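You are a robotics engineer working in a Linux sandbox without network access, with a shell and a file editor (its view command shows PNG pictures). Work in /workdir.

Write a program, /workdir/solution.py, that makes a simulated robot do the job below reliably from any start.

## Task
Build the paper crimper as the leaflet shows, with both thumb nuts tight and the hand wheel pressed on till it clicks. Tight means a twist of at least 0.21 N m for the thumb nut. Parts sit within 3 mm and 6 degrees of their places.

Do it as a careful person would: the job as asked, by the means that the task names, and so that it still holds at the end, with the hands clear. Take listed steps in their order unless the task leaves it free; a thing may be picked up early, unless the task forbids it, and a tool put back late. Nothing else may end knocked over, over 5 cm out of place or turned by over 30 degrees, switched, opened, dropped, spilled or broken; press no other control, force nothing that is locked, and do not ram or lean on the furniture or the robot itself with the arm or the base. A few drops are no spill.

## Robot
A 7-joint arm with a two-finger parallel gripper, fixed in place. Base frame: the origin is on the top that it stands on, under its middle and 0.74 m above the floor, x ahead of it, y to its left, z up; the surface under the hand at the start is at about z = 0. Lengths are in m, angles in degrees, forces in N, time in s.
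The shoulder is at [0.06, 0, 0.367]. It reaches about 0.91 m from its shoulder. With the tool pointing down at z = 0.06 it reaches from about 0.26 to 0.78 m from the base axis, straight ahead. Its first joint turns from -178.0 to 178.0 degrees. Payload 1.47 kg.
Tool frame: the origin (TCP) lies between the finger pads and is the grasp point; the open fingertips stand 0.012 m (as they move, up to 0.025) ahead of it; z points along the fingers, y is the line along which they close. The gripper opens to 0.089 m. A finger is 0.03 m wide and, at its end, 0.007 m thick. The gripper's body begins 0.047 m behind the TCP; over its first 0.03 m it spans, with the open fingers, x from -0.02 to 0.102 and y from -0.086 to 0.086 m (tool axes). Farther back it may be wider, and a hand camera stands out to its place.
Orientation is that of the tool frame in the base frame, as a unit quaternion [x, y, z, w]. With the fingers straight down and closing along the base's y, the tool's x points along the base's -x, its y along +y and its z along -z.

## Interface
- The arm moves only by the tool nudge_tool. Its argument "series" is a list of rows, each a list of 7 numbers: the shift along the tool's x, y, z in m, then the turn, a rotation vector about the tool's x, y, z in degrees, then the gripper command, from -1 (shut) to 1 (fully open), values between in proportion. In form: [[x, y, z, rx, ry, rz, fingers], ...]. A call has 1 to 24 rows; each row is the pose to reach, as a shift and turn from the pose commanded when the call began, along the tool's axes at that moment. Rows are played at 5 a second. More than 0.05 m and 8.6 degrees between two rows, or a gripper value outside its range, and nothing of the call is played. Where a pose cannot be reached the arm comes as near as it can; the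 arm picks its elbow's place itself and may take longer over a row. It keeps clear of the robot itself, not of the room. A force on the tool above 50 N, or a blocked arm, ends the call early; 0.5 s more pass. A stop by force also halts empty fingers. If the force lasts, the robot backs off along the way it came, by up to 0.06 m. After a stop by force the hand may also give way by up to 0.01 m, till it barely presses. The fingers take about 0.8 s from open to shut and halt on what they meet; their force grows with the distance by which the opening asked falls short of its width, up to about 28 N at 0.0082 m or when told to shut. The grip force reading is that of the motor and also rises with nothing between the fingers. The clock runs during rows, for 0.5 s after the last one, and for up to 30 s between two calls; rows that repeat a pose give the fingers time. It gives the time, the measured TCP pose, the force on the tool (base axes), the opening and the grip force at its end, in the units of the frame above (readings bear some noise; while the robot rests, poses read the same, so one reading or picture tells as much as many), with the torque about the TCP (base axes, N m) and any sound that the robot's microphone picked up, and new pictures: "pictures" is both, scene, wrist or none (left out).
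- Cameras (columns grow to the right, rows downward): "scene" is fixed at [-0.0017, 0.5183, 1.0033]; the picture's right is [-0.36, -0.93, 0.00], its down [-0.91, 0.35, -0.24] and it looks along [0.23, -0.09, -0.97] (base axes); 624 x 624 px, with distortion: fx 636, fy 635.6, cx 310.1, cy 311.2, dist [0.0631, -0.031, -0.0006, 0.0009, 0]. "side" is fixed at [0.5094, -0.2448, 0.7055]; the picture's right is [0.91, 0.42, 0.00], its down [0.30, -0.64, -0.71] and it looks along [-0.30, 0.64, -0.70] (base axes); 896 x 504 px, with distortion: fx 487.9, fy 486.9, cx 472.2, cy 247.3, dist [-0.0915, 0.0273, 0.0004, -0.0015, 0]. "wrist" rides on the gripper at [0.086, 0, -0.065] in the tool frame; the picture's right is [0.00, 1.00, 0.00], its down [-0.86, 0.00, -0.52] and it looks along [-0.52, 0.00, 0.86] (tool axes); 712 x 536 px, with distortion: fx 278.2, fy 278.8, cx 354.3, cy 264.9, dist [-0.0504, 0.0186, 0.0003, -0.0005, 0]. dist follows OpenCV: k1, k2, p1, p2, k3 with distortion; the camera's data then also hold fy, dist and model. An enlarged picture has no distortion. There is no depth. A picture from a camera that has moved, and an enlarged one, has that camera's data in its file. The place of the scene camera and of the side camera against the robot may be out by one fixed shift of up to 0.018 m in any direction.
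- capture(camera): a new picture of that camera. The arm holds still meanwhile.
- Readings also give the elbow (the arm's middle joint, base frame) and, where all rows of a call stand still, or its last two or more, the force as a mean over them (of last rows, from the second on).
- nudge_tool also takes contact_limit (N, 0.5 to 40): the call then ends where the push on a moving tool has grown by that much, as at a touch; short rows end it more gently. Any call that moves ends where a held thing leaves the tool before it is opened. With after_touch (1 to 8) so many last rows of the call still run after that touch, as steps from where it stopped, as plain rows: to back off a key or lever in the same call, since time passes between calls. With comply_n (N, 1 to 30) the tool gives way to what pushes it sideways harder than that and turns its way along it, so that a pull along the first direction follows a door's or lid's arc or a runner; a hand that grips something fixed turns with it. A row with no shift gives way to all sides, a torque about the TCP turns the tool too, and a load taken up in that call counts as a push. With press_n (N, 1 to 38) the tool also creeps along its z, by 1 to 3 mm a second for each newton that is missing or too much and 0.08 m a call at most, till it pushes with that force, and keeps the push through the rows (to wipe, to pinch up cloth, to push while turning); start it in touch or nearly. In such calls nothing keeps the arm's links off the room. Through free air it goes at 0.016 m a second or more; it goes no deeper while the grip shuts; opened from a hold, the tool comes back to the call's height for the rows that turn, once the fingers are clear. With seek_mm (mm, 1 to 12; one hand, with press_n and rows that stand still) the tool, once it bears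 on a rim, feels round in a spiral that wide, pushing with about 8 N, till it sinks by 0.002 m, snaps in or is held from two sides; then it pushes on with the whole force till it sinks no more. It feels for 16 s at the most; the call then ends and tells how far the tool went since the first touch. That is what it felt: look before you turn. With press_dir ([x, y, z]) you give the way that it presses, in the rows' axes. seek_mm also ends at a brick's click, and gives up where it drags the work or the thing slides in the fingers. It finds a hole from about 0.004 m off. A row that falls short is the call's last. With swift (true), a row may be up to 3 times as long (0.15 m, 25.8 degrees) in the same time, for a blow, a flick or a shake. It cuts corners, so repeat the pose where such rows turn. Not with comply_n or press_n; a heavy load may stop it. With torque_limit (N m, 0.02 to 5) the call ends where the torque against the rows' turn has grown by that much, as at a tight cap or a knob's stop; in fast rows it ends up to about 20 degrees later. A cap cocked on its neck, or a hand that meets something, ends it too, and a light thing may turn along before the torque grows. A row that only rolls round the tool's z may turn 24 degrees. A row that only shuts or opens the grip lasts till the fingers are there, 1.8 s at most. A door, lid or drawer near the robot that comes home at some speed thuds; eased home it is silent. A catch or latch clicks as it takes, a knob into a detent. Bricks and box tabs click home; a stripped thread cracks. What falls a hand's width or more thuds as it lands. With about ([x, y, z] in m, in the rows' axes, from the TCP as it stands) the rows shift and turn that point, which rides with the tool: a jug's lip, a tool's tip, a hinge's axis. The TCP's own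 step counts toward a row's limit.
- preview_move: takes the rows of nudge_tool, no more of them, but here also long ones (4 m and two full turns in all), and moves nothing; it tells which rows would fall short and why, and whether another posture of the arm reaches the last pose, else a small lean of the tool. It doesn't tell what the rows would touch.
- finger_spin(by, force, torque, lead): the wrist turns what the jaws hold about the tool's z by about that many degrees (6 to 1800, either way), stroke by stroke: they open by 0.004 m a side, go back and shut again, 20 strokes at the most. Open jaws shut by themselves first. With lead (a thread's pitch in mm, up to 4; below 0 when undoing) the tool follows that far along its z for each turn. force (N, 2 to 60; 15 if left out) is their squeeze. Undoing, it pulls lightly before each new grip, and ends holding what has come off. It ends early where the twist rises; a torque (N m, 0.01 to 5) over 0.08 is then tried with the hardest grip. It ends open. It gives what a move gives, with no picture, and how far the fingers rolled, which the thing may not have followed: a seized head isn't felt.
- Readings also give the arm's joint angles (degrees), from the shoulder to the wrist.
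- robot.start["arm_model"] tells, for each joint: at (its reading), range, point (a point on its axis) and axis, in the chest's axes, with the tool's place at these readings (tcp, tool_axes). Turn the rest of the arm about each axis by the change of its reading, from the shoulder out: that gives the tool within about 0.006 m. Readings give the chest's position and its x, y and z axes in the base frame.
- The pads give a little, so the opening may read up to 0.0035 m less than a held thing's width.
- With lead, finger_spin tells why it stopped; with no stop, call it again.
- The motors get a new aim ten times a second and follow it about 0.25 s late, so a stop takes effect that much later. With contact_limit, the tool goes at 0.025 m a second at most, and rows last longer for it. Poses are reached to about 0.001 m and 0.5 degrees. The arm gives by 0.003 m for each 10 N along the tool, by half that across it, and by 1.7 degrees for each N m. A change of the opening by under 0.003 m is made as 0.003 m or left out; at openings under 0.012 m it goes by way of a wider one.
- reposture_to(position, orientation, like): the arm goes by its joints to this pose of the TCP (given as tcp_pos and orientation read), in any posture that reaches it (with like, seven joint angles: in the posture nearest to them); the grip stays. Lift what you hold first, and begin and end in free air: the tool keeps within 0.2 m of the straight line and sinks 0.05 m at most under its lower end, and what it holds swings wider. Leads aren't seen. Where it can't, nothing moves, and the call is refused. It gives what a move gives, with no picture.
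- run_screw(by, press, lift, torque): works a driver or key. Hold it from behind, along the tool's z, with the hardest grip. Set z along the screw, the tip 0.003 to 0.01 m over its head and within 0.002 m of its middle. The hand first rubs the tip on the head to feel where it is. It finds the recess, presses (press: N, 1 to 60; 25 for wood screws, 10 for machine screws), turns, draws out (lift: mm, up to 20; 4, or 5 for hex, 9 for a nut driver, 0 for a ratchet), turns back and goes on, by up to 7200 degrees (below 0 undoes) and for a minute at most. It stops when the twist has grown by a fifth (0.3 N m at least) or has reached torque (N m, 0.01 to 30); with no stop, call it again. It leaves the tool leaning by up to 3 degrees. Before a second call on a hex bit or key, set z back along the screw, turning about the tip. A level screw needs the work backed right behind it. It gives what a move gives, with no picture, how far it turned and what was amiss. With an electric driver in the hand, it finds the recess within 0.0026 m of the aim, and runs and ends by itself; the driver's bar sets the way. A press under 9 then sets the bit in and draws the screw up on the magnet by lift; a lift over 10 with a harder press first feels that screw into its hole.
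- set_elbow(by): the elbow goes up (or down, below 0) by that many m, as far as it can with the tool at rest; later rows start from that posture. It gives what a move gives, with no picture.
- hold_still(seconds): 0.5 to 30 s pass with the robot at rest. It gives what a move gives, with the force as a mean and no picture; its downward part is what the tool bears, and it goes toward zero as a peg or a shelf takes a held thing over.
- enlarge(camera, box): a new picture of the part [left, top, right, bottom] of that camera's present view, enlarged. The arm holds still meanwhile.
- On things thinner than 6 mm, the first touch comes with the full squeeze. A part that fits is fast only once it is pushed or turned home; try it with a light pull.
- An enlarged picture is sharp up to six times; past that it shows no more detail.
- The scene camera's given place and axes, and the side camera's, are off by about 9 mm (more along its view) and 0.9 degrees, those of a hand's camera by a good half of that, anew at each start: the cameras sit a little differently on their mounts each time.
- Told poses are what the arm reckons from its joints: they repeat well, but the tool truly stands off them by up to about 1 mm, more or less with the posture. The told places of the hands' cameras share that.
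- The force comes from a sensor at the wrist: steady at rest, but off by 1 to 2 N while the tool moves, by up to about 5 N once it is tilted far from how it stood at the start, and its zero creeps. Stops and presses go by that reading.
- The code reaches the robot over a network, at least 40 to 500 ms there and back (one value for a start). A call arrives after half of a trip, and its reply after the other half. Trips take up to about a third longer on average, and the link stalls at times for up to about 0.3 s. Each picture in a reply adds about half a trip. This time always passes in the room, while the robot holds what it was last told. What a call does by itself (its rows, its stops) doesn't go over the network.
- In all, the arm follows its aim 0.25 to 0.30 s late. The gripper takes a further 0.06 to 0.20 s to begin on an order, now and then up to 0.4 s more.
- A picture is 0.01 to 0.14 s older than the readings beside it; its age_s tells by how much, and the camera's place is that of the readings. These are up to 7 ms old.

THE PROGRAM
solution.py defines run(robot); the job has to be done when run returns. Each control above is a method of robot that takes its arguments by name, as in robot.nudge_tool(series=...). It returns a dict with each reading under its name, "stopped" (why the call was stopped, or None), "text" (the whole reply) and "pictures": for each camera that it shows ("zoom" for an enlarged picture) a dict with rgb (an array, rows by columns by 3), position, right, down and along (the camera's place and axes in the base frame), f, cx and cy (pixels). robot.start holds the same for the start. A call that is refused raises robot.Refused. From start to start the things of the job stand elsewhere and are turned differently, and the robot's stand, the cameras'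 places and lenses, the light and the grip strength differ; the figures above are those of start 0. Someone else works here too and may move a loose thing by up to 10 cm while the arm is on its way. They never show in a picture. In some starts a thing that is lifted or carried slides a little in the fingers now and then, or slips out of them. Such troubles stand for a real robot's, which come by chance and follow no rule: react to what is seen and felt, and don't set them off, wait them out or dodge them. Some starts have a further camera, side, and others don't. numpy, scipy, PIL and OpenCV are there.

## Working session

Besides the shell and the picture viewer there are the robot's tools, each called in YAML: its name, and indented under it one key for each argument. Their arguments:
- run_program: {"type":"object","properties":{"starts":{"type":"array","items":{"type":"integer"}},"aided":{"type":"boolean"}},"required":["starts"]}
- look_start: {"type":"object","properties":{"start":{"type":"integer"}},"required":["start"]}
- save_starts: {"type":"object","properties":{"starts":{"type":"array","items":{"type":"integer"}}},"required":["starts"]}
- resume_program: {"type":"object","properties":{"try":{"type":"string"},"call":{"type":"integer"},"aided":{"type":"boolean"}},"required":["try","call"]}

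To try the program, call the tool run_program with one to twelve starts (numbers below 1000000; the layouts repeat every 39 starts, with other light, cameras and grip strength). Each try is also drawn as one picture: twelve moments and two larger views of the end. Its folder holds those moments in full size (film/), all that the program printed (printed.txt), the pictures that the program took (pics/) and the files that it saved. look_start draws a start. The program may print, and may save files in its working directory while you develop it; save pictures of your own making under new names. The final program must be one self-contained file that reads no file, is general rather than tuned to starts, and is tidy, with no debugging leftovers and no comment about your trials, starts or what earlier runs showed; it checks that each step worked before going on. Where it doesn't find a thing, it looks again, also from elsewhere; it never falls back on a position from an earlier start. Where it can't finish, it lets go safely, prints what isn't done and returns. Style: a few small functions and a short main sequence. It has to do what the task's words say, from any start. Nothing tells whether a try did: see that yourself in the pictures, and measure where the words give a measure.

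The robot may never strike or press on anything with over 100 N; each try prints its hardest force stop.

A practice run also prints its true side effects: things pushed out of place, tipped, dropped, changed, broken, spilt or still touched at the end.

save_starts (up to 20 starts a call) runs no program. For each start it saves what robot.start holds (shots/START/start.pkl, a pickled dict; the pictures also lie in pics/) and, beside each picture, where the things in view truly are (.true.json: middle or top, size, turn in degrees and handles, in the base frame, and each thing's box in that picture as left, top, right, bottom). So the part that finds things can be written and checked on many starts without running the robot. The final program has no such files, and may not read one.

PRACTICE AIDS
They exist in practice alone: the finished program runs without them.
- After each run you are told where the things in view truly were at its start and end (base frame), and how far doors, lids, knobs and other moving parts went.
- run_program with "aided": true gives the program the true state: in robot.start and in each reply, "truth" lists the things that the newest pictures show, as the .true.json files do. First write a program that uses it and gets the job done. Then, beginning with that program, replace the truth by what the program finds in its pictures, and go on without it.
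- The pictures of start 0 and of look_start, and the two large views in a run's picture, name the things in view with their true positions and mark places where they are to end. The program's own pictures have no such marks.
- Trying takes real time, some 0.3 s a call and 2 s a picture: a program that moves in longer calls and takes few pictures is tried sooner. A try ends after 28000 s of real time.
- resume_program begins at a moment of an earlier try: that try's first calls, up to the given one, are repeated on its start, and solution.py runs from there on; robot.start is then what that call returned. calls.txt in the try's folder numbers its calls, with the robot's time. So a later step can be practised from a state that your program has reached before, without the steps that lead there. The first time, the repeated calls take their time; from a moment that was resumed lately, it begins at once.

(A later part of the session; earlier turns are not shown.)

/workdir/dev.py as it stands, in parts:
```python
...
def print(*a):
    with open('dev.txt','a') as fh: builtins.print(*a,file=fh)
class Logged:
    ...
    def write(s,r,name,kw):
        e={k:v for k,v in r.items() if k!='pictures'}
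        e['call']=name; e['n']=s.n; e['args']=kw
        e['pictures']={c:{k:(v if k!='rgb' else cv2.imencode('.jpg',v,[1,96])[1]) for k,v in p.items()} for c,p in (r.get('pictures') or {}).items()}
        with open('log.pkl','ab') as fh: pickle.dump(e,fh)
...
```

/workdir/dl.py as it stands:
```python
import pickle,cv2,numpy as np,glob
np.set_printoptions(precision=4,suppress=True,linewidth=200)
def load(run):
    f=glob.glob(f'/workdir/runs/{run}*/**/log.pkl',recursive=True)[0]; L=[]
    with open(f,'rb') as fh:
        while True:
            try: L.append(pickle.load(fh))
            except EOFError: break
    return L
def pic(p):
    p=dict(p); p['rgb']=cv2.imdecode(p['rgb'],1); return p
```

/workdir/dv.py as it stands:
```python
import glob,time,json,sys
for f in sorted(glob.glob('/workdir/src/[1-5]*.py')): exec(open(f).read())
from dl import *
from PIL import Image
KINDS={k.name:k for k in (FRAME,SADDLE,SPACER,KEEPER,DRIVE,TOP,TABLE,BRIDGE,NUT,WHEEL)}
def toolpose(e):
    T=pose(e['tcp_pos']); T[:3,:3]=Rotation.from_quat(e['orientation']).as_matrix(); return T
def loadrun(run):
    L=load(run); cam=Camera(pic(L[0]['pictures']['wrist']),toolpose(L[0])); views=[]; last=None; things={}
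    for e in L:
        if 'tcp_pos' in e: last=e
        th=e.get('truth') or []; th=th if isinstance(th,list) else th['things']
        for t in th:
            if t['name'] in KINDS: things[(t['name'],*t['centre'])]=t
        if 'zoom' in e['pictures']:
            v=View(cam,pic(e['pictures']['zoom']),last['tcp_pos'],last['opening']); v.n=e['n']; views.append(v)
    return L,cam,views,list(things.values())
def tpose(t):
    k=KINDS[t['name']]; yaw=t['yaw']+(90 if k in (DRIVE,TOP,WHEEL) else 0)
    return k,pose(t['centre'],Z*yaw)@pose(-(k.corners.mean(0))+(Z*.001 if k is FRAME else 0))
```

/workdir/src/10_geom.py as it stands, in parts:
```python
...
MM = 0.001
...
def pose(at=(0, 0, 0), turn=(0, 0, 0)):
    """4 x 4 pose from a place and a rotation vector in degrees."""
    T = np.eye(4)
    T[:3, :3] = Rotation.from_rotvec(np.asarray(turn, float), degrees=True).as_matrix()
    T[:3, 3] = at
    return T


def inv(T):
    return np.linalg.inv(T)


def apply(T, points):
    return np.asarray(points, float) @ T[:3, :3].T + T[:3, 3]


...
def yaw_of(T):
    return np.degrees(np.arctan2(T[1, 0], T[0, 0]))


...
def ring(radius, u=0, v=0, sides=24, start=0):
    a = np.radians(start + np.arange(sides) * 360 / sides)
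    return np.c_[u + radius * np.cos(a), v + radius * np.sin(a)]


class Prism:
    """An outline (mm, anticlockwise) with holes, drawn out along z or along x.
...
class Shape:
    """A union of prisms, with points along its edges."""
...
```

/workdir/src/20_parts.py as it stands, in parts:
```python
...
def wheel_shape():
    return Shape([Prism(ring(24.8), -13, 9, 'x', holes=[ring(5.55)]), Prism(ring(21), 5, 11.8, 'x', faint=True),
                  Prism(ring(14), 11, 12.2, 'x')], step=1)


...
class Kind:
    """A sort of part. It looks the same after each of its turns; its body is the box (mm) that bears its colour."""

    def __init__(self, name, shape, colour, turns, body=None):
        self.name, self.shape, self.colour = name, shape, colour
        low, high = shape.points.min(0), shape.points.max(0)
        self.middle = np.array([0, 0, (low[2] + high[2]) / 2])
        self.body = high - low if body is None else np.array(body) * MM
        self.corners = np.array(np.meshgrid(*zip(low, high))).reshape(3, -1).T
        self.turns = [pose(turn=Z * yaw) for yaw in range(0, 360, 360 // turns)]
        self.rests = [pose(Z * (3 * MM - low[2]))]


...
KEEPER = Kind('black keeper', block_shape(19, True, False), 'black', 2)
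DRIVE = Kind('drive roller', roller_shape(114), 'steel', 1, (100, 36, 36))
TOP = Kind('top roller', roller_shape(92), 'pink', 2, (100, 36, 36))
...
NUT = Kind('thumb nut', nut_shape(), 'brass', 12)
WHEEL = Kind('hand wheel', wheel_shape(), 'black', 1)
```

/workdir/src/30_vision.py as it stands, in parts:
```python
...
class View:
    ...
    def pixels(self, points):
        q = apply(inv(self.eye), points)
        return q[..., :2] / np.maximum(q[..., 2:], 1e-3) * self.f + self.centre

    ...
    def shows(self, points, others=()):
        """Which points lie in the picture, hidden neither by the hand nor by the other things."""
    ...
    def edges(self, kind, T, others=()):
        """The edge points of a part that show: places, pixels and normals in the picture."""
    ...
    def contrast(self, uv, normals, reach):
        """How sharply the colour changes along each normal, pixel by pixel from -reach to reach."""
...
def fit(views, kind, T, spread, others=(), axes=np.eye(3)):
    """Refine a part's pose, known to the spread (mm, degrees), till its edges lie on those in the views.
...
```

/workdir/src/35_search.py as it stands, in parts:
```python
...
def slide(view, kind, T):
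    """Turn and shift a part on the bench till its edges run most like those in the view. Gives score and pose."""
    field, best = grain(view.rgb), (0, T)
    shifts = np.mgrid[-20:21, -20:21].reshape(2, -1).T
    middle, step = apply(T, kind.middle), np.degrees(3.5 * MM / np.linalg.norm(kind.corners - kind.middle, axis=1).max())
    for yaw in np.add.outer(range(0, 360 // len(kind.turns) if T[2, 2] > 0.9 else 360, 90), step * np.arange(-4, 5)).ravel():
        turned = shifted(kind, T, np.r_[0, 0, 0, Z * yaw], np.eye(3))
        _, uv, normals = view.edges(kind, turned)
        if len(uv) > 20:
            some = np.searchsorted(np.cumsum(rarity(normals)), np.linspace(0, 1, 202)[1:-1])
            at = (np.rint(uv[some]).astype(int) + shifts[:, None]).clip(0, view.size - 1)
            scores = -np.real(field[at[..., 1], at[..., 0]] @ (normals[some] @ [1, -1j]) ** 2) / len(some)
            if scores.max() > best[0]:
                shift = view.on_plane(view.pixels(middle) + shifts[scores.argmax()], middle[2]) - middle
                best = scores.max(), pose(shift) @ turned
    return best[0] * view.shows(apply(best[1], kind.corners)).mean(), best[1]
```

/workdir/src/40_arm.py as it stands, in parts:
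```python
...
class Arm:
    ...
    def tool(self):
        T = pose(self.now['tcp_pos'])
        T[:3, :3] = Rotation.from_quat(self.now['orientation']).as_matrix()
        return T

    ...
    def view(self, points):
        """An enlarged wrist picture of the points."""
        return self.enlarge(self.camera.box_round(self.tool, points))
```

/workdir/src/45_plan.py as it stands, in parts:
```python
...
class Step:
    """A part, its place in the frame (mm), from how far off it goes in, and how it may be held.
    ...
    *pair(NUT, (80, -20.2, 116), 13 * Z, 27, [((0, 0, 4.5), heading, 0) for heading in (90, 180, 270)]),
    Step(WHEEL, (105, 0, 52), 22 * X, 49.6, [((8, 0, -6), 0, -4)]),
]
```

```bash
cd /workdir; cat > t_ex.py <<'E'
exec(open('dv.py').read())
rng=np.random.default_rng(1)
for run in sys.argv[1:]:
    L,cam,views,things=loadrun(run)
    for k in (DRIVE,TOP,WHEEL):
        ts=[tpose(t)[1] for t in things if t['name']==k.name and t['centre'][2]<0.035]
        if not ts: continue
        t=ts[0]; n=0
        for v in views:
            uv=v.pixels(apply(t,k.corners))
            if v.f>650 and (uv>-10).all() and (uv<v.size+10).all() and v.shows(apply(t,k.corners)).mean()>0.7 and n<3 and v.tool[2,3]>0.2:
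                n+=1; out=[]
                for trial in range(2):
                    T=t@pose([rng.uniform(-20,20)*MM*(k is not WHEEL),rng.uniform(-4,4)*MM,0],Z*(rng.uniform(-3,3)+180*trial)); T[2,3]=k.rests[0][2,3]
                    t0=time.time()
                    res=[fit([v],k,T@pose(X*dx*MM,Z*yaw),[6,6,2,.5,.5,4]) for yaw in (0,180) for dx in ((-14,0,14) if k is not WHEEL else (0,))]
                    b=max(res,key=lambda r:r[1]); e=inv(t)@b[0]
                    out.append(f"{np.round([r[1] for r in res],2)} {(e[:3,3]*1000).round()} {yaw_of(e):.0f} {time.time()-t0:.1f}s")
                print(run,k.name[:5],v.n,int(v.f),' | '.join(out))
E
(python3 t_ex.py 015_start53 016_start40 >/tmp/a &  python3 t_ex.py 015_start78 016_start78 016_start53 >/tmp/b; wait); cat /tmp/a /tmp/b
```

```text
015_start53 drive 90 1099 [0.47 0.64 0.58 0.45 0.55 0.53] [ 6. -7. -1.] -1 1.3s | [0.57 0.54 0.56 0.52 0.63 0.65] [ 6. -7. -1.] -1 1.3s
015_start53 drive 95 1026 [0.89 0.5  0.4  0.72 0.54 0.48] [-4. -6.  1.] 0 1.2s | [0.71 0.46 0.53 0.89 0.77 0.52] [-4. -6.  1.] 0 1.5s
015_start53 drive 96 1068 [0.43 0.56 0.84 0.56 0.65 0.78] [-4. -6.  1.] 0 1.3s | [0.53 0.75 0.66 0.51 0.66 0.73] [-4. -6.  1.] -180 1.2s
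015_start53 top r 90 1099 [0.39 0.33 0.71 0.39 0.33 0.71] [ 6. -5.  0.] 180 1.2s | [0.72 0.73 0.35 0.73 0.74 0.36] [ 6. -5.  1.] -0 1.3s
015_start53 top r 95 1026 [0.86 0.52 0.44 0.86 0.5  0.44] [-3. -5.  2.] -180 1.2s | [0.86 0.86 0.46 0.85 0.85 0.43] [-4. -5.  1.] -180 1.2s
015_start53 top r 97 986 [0.79 0.82 0.55 0.79 0.82 0.55] [-3. -5.  1.] 0 1.2s | [0.47 0.84 0.81 0.47 0.84 0.81] [-2. -5.  2.] 0 1.4s
015_start53 hand  92 805 [0.72 0.53] [10. -4.  1.] 0 0.4s | [0.53 0.72] [10. -4.  1.] 0 0.3s
015_start53 hand  283 928 [0.79 0.44] [15.  3.  3.] 1 0.4s | [0.48 0.79] [15.  3.  3.] 1 0.4s
015_start53 hand  359 1612 [0.64 0.68] [-5. -4.  2.] -180 0.4s | [0.72 0.64] [-5. -4.  2.] -180 0.5s
016_start40 drive 191 1173 [0.53 0.43 0.53 0.56 0.53 0.51] [-34. -12.  -0.] -179 1.6s | [0.42 0.49 0.49 0.43 0.51 0.52] [ 6.  0. -1.] -1 1.7s
016_start40 drive 209 1095 [0.47 0.66 0.66 0.47 0.67 0.67] [ 4.  1. -2.] -180 1.5s | [0.56 0.67 0.63 0.49 0.67 0.66] [ 4.  1. -2.] -180 1.3s
016_start40 drive 210 1130 [0.53 0.64 0.65 0.54 0.65 0.67] [ 4.  1. -2.] -180 1.2s | [0.46 0.66 0.66 0.52 0.68 0.68] [ 6.  0. -2.] 0 1.4s
016_start40 top r 192 760 [0.72 0.7  0.44 0.71 0.7  0.44] [ 6. -4. -3.] 0 1.3s | [0.71 0.49 0.48 0.7  0.45 0.48] [ 6. -4. -3.] -180 1.3s
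016_start40 top r 209 1095 [0.73 0.66 0.43 0.73 0.71 0.43] [ 5. -2. -2.] 0 1.4s | [0.67 0.47 0.35 0.67 0.49 0.38] [ 3. -2. -2.] 0 1.6s
016_start40 top r 211 1114 [0.65 0.66 0.41 0.65 0.74 0.42] [ 5. -2. -3.] -180 1.4s | [0.73 0.65 0.37 0.65 0.66 0.37] [ 5. -2. -3.] -180 1.2s
016_start40 hand  192 760 [0.86 0.74] [ 3. -4. -3.] 0 0.4s | [0.74 0.86] [ 3. -4. -3.] 0 0.4s
016_start40 hand  193 711 [0.85 0.76] [ 3. -4. -3.] -0 0.5s | [0.76 0.85] [ 3. -4. -3.] -0 0.3s
015_start78 drive 83 1104 [0.57 0.75 0.51 0.71 0.7  0.5 ] [-8. -6.  0.] -1 1.3s | [0.39 0.49 0.51 0.4  0.43 0.52] [ 4. -7. -1.] -1 1.1s
015_start78 drive 85 1086 [0.76 0.53 0.38 0.72 0.49 0.39] [-8. -6. -0.] -1 1.3s | [0.72 0.73 0.54 0.76 0.77 0.51] [-9. -7. -1.] -1 1.4s
015_start78 drive 93 1044 [0.38 0.69 0.67 0.38 0.62 0.5 ] [-3. -9.  0.] -0 1.3s | [0.62 0.6  0.51 0.53 0.68 0.47] [ -3. -10.   0.] -0 1.4s
015_start78 top r 83 1104 [0.41 0.68 0.69 0.41 0.67 0.69] [-7. -5.  0.] 180 1.2s | [0.44 0.67 0.43 0.43 0.69 0.42] [-10.  -4.   1.] -0 1.2s
015_start78 top r 84 733 [0.79 0.49 0.37 0.79 0.47 0.37] [-7. -4.  2.] -0 1.5s | [0.77 0.76 0.52 0.77 0.76 0.53] [-7. -4.  1.] 180 1.6s
015_start78 top r 93 1044 [0.69 0.7  0.38 0.69 0.69 0.72] [-1. -7.  1.] 180 1.5s | [0.4  0.7  0.69 0.4  0.7  0.69] [-1. -7.  1.] 180 1.4s
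015_start78 hand  84 733 [0.89 0.83] [-6. -2.  1.] 0 0.5s | [0.84 0.88] [-6. -2.  1.] 1 0.3s
016_start78 drive 201 1104 [0.76 0.76 0.44 0.72 0.71 0.48] [-8. -7. -0.] -1 1.2s | [0.5  0.71 0.72 0.52 0.76 0.76] [-8. -7. -0.] -1 1.1s
016_start78 drive 207 1047 [0.43 0.67 0.72 0.42 0.49 0.67] [-3. -9.  1.] -0 1.2s | [0.44 0.67 0.63 0.41 0.68 0.7 ] [-4. -9.  1.] -0 1.3s
016_start78 drive 208 1089 [0.39 0.69 0.54 0.46 0.55 0.68] [-3. -9.  1.] -0 1.3s | [0.41 0.44 0.67 0.36 0.39 0.49] [-3. -9.  1.] 179 1.3s
016_start78 top r 201 1104 [0.43 0.64 0.69 0.43 0.64 0.69] [-7. -5.  0.] 180 1.6s | [0.3  0.35 0.67 0.28 0.35 0.66] [-8. -5.  0.] 180 1.6s
016_start78 top r 202 725 [0.53 0.8  0.87 0.48 0.8  0.87] [-7. -4.  2.] -0 1.6s | [0.34 0.42 0.82 0.35 0.44 0.82] [-7. -4.  2.] -0 1.6s
016_start78 top r 207 1047 [0.73 0.47 0.42 0.72 0.46 0.41] [-3. -7.  0.] -0 1.5s | [0.71 0.44 0.38 0.72 0.5  0.39] [-3. -7.  0.] -0 1.6s
016_start78 hand  202 725 [0.88 0.85] [-6. -2.  1.] 0 0.5s | [0.85 0.88] [-6. -2.  1.] -0 0.5s
016_start78 hand  203 683 [0.86 0.88] [-10.  -3.  -0.] -179 0.5s | [0.87 0.87] [-6. -2.  1.] 0 0.4s
016_start78 hand  219 725 [0.84 0.85] [-10.  -3.   0.] -180 0.5s | [0.85 0.84] [-10.  -3.   0.] -180 0.5s
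016_start53 drive 201 1020 [0.51 0.44 0.74 0.49 0.67 0.65] [-5. -6. -1.] -0 0.8s | [0.5  0.55 0.73 0.42 0.87 0.86] [-3. -6.  2.] 0 0.5s
016_start53 drive 202 1062 [0.87 0.48 0.46 0.78 0.55 0.5 ] [-4. -6.  1.] 0 0.7s | [0.77 0.64 0.41 0.68 0.69 0.43] [-3. -6.  2.] -180 0.9s
016_start53 drive 203 986 [0.88 0.5  0.42 0.79 0.53 0.39] [-4. -6.  2.] 0 0.9s | [0.79 0.65 0.48 0.87 0.76 0.5 ] [-4. -6.  1.] 0 0.9s
016_start53 top r 207 1092 [0.77 0.77 0.76 0.77 0.77 0.77] [ 6. -5.  0.] 180 0.9s | [0.78 0.77 0.36 0.79 0.78 0.36] [ 6. -5.  0.] -0 0.9s
016_start53 top r 213 1071 [0.81 0.83 0.49 0.81 0.82 0.47] [ 2. -5.  2.] -0 0.9s | [0.82 0.8  0.48 0.82 0.8  0.41] [ 2. -5.  2.] -0 0.9s
```

```bash
cd /workdir; cat > t_ex.py <<'E'
exec(open('dv.py').read())
rng=np.random.default_rng(1)
def ev(view,kind,T):
    p,uv,n=view.edges(kind,T); m=apply(inv(T),p)[:,0]>(0.096 if kind is DRIVE else 0.0119)
    if m.sum()<3: return 'hidden'
    c=view.contrast(uv[m],n[m],3).max(1)
    return f"n{m.sum()} {np.percentile(c,[25,50,75]).round(1)}"
for run in sys.argv[1:]:
    L,cam,views,things=loadrun(run)
    for k in (DRIVE,WHEEL):
        ts=[tpose(t)[1] for t in things if t['name']==k.name and t['centre'][2]<0.035]
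        if not ts: continue
        t=ts[0]; n=0
        for v in views:
            uv=v.pixels(apply(t,k.corners))
            if v.f>550 and (uv>-10).all() and (uv<v.size+10).all() and v.shows(apply(t,k.corners)).mean()>0.7 and n<5:
                n+=1
                T,s=max([fit([v],k,t@pose(X*dx*MM),[6,6,2,.5,.5,3]) for dx in (-5,5)],key=lambda r:r[1])
                F=T@pose(X*(-4*MM*(k is WHEEL)),Z*180)
                print(run,k.name[:5],v.n,int(v.f),f'{s:.2f}','true',ev(v,k,T),'flip',ev(v,k,F))
E
(python3 t_ex.py 015_start53 016_start40 >/tmp/a &  python3 t_ex.py 015_start78 016_start78 016_start53 >/tmp/b; wait); cat /tmp/a /tmp/b
```

```text
015_start53 drive 90 1099 0.67 true n36 [ 4.7  7.5 23.9] flip n48 [0.4 0.6 1.2]
015_start53 drive 95 1026 0.89 true n48 [14.9 24.3 26.5] flip n36 [2.  3.2 5. ]
015_start53 drive 96 1068 0.87 true n48 [12.  22.3 25.3] flip n36 [1.8 3.1 4.6]
015_start53 drive 97 986 0.86 true n48 [12.3 22.6 26. ] flip n36 [2.  3.6 5. ]
015_start53 drive 100 1071 0.73 true n48 [ 7.  12.2 40. ] flip n36 [1.2 1.7 6.3]
015_start53 hand  92 805 0.75 true hidden flip n96 [1.  1.4 4. ]
015_start53 hand  283 928 0.84 true hidden flip n96 [0.7 0.9 1.2]
015_start53 hand  359 1612 0.82 true n96 [14.5 15.3 16.4] flip hidden
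015_start53 hand  362 1278 0.73 true hidden flip n96 [0.6 0.7 0.9]
015_start53 hand  367 1614 0.72 true n96 [14.  15.6 16.8] flip hidden
016_start40 drive 191 1173 0.51 true n48 [ 2.2 10.6 14.9] flip hidden
016_start40 drive 209 1095 0.67 true n36 [ 0.7 10.3 18.4] flip n36 [0.9 1.2 3.7]
016_start40 drive 210 1130 0.65 true n36 [ 8.6 10.2 29.2] flip n36 [0.7 1.1 9.3]
016_start40 drive 221 945 0.70 true n36 [ 8.4 11.3 14.9] flip n48 [0.6 0.9 1.1]
016_start40 drive 222 980 0.65 true n36 [ 8.8 12.  15.7] flip n48 [0.6 0.7 0.9]
016_start40 hand  192 760 0.86 true n96 [13.  15.  16.5] flip hidden
016_start40 hand  193 711 0.84 true n96 [12.5 13.7 15.5] flip hidden
015_start78 drive 83 1104 0.76 true n48 [10.6 13.5 22.8] flip hidden
015_start78 drive 85 1086 0.76 true n48 [ 9.3 12.2 21.1] flip hidden
015_start78 drive 93 1044 0.64 true n36 [ 7.1  9.7 28.6] flip n36 [0.9 1.  1.3]
015_start78 drive 94 1089 0.69 true n36 [ 4.3  6.8 28.9] flip hidden
015_start78 drive 95 1067 0.68 true n36 [ 4.8  8.  28.6] flip n36 [1.  1.2 1.7]
015_start78 hand  84 733 0.91 true n96 [11.1 13.2 15.3] flip hidden
016_start78 drive 201 1104 0.76 true n48 [ 8.7 12.2 21.8] flip hidden
016_start78 drive 207 1047 0.70 true n35 [ 4.7  7.9 29. ] flip n35 [0.9 1.  1.7]
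016_start78 drive 208 1089 0.66 true n35 [ 7.5  9.3 28.5] flip hidden
016_start78 drive 209 1072 0.59 true n36 [ 7.3  9.3 29.6] flip n36 [1.  1.2 1.5]
016_start78 drive 218 1104 0.77 true n48 [ 9.8 13.3 22.3] flip hidden
016_start78 hand  202 725 0.90 true n96 [11.6 12.9 14.8] flip hidden
016_start78 hand  203 683 0.88 true n96 [11.2 12.7 14.3] flip hidden
016_start78 hand  219 725 0.88 true n96 [11.9 13.  14.2] flip hidden
016_start78 hand  220 685 0.90 true n96 [11.4 13.3 14.4] flip hidden
016_start78 hand  296 728 0.89 true n96 [12.2 14.  15.2] flip hidden
016_start53 drive 201 1020 0.87 true n48 [12.2 14.4 22.8] flip n36 [1.9 2.9 4.8]
016_start53 drive 202 1062 0.87 true n48 [10.8 14.3 20.2] flip n36 [1.6 3.2 4.8]
016_start53 drive 203 986 0.88 true n48 [11.1 14.2 22.7] flip n36 [1.8 3.2 4.7]
016_start53 drive 207 1092 0.65 true n36 [ 3.1  5.7 23.6] flip n48 [0.5 0.7 1. ]
016_start53 drive 213 1071 0.72 true n48 [ 6.3  8.9 42.8] flip n36 [1.3 2.1 5.5]
```

```bash
cd /workdir; python3 - <<'E'
s=open('src/20_parts.py').read()
s=s.replace('''    return Shape([Prism(ring(24.8), -13, 9, 'x', holes=[ring(5.55)]), Prism(ring(21), 5, 11.8, 'x', faint=True),
                  Prism(ring(14), 11, 12.2, 'x')], step=1)''','''    return Shape([Prism(ring(24.8), -11, 11, 'x', holes=[ring(5.55)]), Prism(ring(21), 7, 13.8, 'x', faint=True),
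                  Prism(ring(14), 13, 14.2, 'x')], step=1)''')
s=s.replace('''    """A sort of part. It looks the same after each of its turns; its body is the box (mm) that bears its colour."""

    def __init__(self, name, shape, colour, turns, body=None):
        self.name, self.shape, self.colour = name, shape, colour''','''    """A sort of part. It looks the same after each of its turns. Its body is the box (mm) that bears its colour;
    what lies beyond its mark along x tells its two ends apart."""

    def __init__(self, name, shape, colour, turns, body=None, mark=None):
        self.name, self.shape, self.colour, self.mark = name, shape, colour, mark''')
s=s.replace("'steel', 1, (100, 36, 36))","'steel', 1, (100, 36, 36), mark=96)").replace("wheel_shape(), 'black', 1)","wheel_shape(), 'black', 1, mark=13.9)")
open('src/20_parts.py','w').write(s)
s=open('src/35_search.py').read()
s=s.replace("range(0, 360 // len(kind.turns) if T[2, 2] > 0.9 else 360, 90)","range(0, 180 if T[2, 2] > 0.9 else 360, 90)")
s+='''

def mark_seen(view, kind, T):
    """Above 0 if the part's marked end shows where this pose puts it, below 0 if it is missing there."""
    points, uv, normals = view.edges(kind, T)
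    marked = apply(inv(T), points)[:, 0] > kind.mark * MM
    return np.median(view.contrast(uv[marked], normals[marked], 3).max(1)) - 4.7 if marked.sum() > 8 else 0


def identify(view, kind, T, spread, others):
    """Fit a part that may lie some way off this pose, or end for end. Gives its pose and the share found."""
    shifts = (0, -14, 14) if kind in (DRIVE, TOP) else (0,)
    T, _ = max((fit([view], kind, T @ pose(X * x * MM), spread, others) for x in shifts), key=lambda seen: seen[1])
    if kind.mark:
        T = max((T, T @ pose(turn=Z * 180)), key=lambda T: mark_seen(view, kind, T))
    return fit([view], kind, T, spread / 2, others)
'''
open('src/35_search.py','w').write(s)
s=open('src/45_plan.py').read()
s=s.replace("Step(WHEEL, (105, 0, 52), 22 * X, 49.6, [((8, 0, -6), 0, -4)])","Step(WHEEL, (103, 0, 52), 22 * X, 49.6, [((10, 0, -6), 0, -4)])")
open('src/45_plan.py','w').write(s)
E
grep -h ' f[0-9]* ' runs/015_start53/dev.txt | awk '{print $1,$3,$4}' | tr '\n' ';' | cut -c1-5200
```

```text
[24] frame 0.70;[24] frame 0.71;[27] frame 0.84;[29] frame 0.84;[31] frame 0.81;[33] frame 0.86;[36] saddle 0.93;[36] saddle 0.93;[38] saddle 0.79;[38] saddle 0.79;[40] saddle 0.84;[40] saddle 0.83;[42] saddle 0.75;[42] saddle 0.78;[46] frame 0.87;[48] saddle 0.85;[48] frame 0.80;[55] frame 0.90;[55] saddle 0.79;[58] saddle 0.85;[58] saddle 0.85;[60] saddle 0.71;[60] saddle 0.72;[62] saddle 0.80;[62] saddle 0.80;[64] saddle 0.74;[64] saddle 0.71;[69] frame 0.78;[71] saddle 0.83;[71] frame 0.78;[75] saddle 0.82;[75] frame 0.79;[82] frame 0.87;[82] saddle 0.98;[85] roller 0.26;[85] roller 0.20;[85] roller 0.27;[86] roller 0.26;[86] roller 0.31;[86] roller 0.32;[87] roller 0.34;[87] roller 0.34;[87] roller 0.34;[90] roller 0.51;[90] roller 0.37;[90] roller 0.59;[91] roller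 0.40;[91] roller 0.39;[91] roller 0.39;[92] roller 0.31;[92] roller 0.35;[92] roller 0.33;[95] roller 0.58;[95] roller 0.61;[95] roller 0.53;[96] roller 0.55;[96] roller 0.58;[96] roller 0.57;[97] roller 0.37;[97] roller 0.40;[97] roller 0.39;[100] roller 0.48;[100] roller 0.45;[100] roller 0.81;[102] roller 0.92;[102] roller 0.92;[104] roller 0.88;[104] roller 0.90;[106] roller 0.85;[106] roller 0.89;[110] frame 0.71;[112] roller 0.91;[112] frame 0.79;[119] frame 0.81;[119] roller 0.81;[122] spacer 0.95;[122] spacer 0.95;[124] spacer 0.92;[124] spacer 0.92;[126] spacer 0.91;[126] spacer 0.89;[128] spacer 0.89;[128] spacer 0.86;[132] frame 0.86;[134] spacer 0.81;[134] frame 0.96;[136] STOP stopped;[140] frame 0.89;[140] spacer 0.92;[143] spacer 0.95;[143] spacer 0.95;[145] spacer 0.91;[145] spacer 0.92;[147] spacer 0.85;[147] spacer 0.81;[149] spacer 0.89;[149] spacer 0.82;[154] frame 0.82;[156] spacer 0.83;[156] frame 0.95;[163] frame 0.88;[163] spacer 0.90;[167] roller 0.86;[167] roller 0.86;[169] roller 0.95;[169] roller 0.95;[171] roller 0.93;[171] roller 0.94;[173] roller 0.92;[173] roller 0.91;[178] frame 0.74;[180] roller 0.79;[180] frame 0.80;[182] STOP stopped;[186] frame 0.85;[186] roller 0.88;[189] keeper 0.92;[189] keeper 0.92;[191] keeper 0.91;[191] keeper 0.91;[193] keeper 0.94;[193] keeper 0.74;[195] keeper 0.92;[195] keeper 0.70;[199] frame 0.86;[201] keeper 0.91;[201] frame 0.94;[205] keeper 0.94;[205] frame 0.89;[209] keeper 0.91;[209] frame 0.89;[211] STOP stopped;[215] frame 0.84;[215] keeper 0.93;[218] keeper 0.90;[218] keeper 0.90;[220] keeper 0.95;[220] keeper 0.95;[222] keeper 0.94;[222] keeper 0.96;[224] keeper 0.95;[224] keeper 0.90;[229] frame 0.82;[231] keeper 0.95;[231] frame 0.91;[233] STOP stopped;[237] frame 0.77;[237] keeper 0.91;[240] table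 0.95;[240] table 0.92;[242] table 0.90;[242] table 0.90;[244] table 0.90;[244] table 0.91;[246] table 0.88;[246] table 0.88;[250] frame 0.81;[252] table 0.84;[252] frame 0.72;[258] frame 0.76;[258] table 0.98;[261] table 0.97;[261] table 0.97;[263] table 0.89;[263] table 0.90;[265] table 0.88;[265] table 0.87;[267] table 0.84;[267] table 0.87;[272] frame 0.86;[274] table 0.81;[274] frame 0.58;[280] frame 0.71;[280] table 0.92;[283] bridge 0.95;[283] bridge 0.95;[285] bridge 0.95;[285] bridge 0.95;[287] bridge 0.93;[287] bridge 0.94;[289] bridge 0.92;[289] bridge 0.93;[293] frame 0.00;[295] bridge 0.89;[295] frame 0.00;[297] STOP stopped;[301] frame 0.89;[301] bridge 0.94;[304] nut 0.91;[304] nut 0.91;[306] nut 0.70;[306] nut 0.70;[308] nut 0.95;[308] nut 0.94;[310] nut 0.95;[310] nut 0.79;[314] frame 0.86;[316] nut 0.94;[316] frame 0.00;[325] frame 0.71;[325] nut 0.51;[329] nut 0.98;[329] nut 0.98;[331] nut 0.84;[331] nut 0.89;[333] nut 0.93;[333] nut 0.92;[335] nut 0.96;[335] nut 0.93;[339] frame 0.84;[341] nut 0.98;[341] frame 0.00;[350] frame 0.76;[350] nut 0.94;[353] wheel 0.01;[353] wheel 0.05;[353] wheel 0.07;[353] wheel 0.05;[353] wheel 0.10;[353] wheel 0.02;[353] wheel 0.05;[353] wheel 0.05;[353] wheel 0.12;[353] wheel 0.10;[353] wheel 0.15;[353] wheel 0.00;[353] wheel 0.15;[354] wheel 0.22;[354] wheel 0.15;[354] wheel 0.24;[354] wheel 0.14;[354] wheel 0.22;[354] wheel 0.20;[354] wheel 0.25;[354] wheel 0.15;[354] wheel 0.23;[354] wheel 0.14;[354] wheel 0.21;[354] wheel 0.40;[354] wheel 0.40;[355] wheel 0.00;[355] wheel 0.00;[355] wheel 0.00;[355] wheel 0.00;[355] wheel 0.00;[355] wheel 0.00;[355] wheel 0.00;[355] wheel 0.00;[355] wheel 0.00;[355] wheel 0.00;[355] wheel 0.00;[355] wheel 0.00;[355] wheel 0.00;[358] wheel 0.21;[358] wheel 0.20;[358] wheel 0.33;[358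] wheel 0.16;[358] wheel 0.10;[358] wheel 0.46;[358] wheel 0.09;[358] wheel 0.18;[358] wheel 0.34;[358] wheel 0.26;[358] wheel 0.12;[358] wheel 0.40;[358] wheel 0.42;[359] wheel 0.60;[359] wheel 0.23;[359] wheel 0.28;[359] wheel 0.25;[359] wheel 0.24;[359] wheel 0.28;[359] wheel 0.68;[359] wheel 0.18;[359] wheel 0.20;[359] wheel 0.24;[359] wheel 0.28;[359] wheel 0.25;[359] wheel 0.68;[362] wheel 0.45;[367] wheel 0.62;[367] wheel 0.20;[367] wheel 0.27;[367] wheel 0.23;[367] wheel 0.29;[367] wheel 0.29;[367] wheel 0.70;[367] wheel 0.21;[367] wheel 0.23;[367] wheel 0.22;[367] wheel 0.26;[367] wheel 0.18;[367] wheel 0.70;[370] wheel 0.44;[375] wheel 0.62;[375] wheel 0.22;[375] wheel 0.27;[375] wheel 0.19;[375] wheel 0.26;[375] wheel 0.24;[375] wheel 0.69;[375] wheel 0.23;[375] wheel 0.21;[375] wheel 0.26;[3
```

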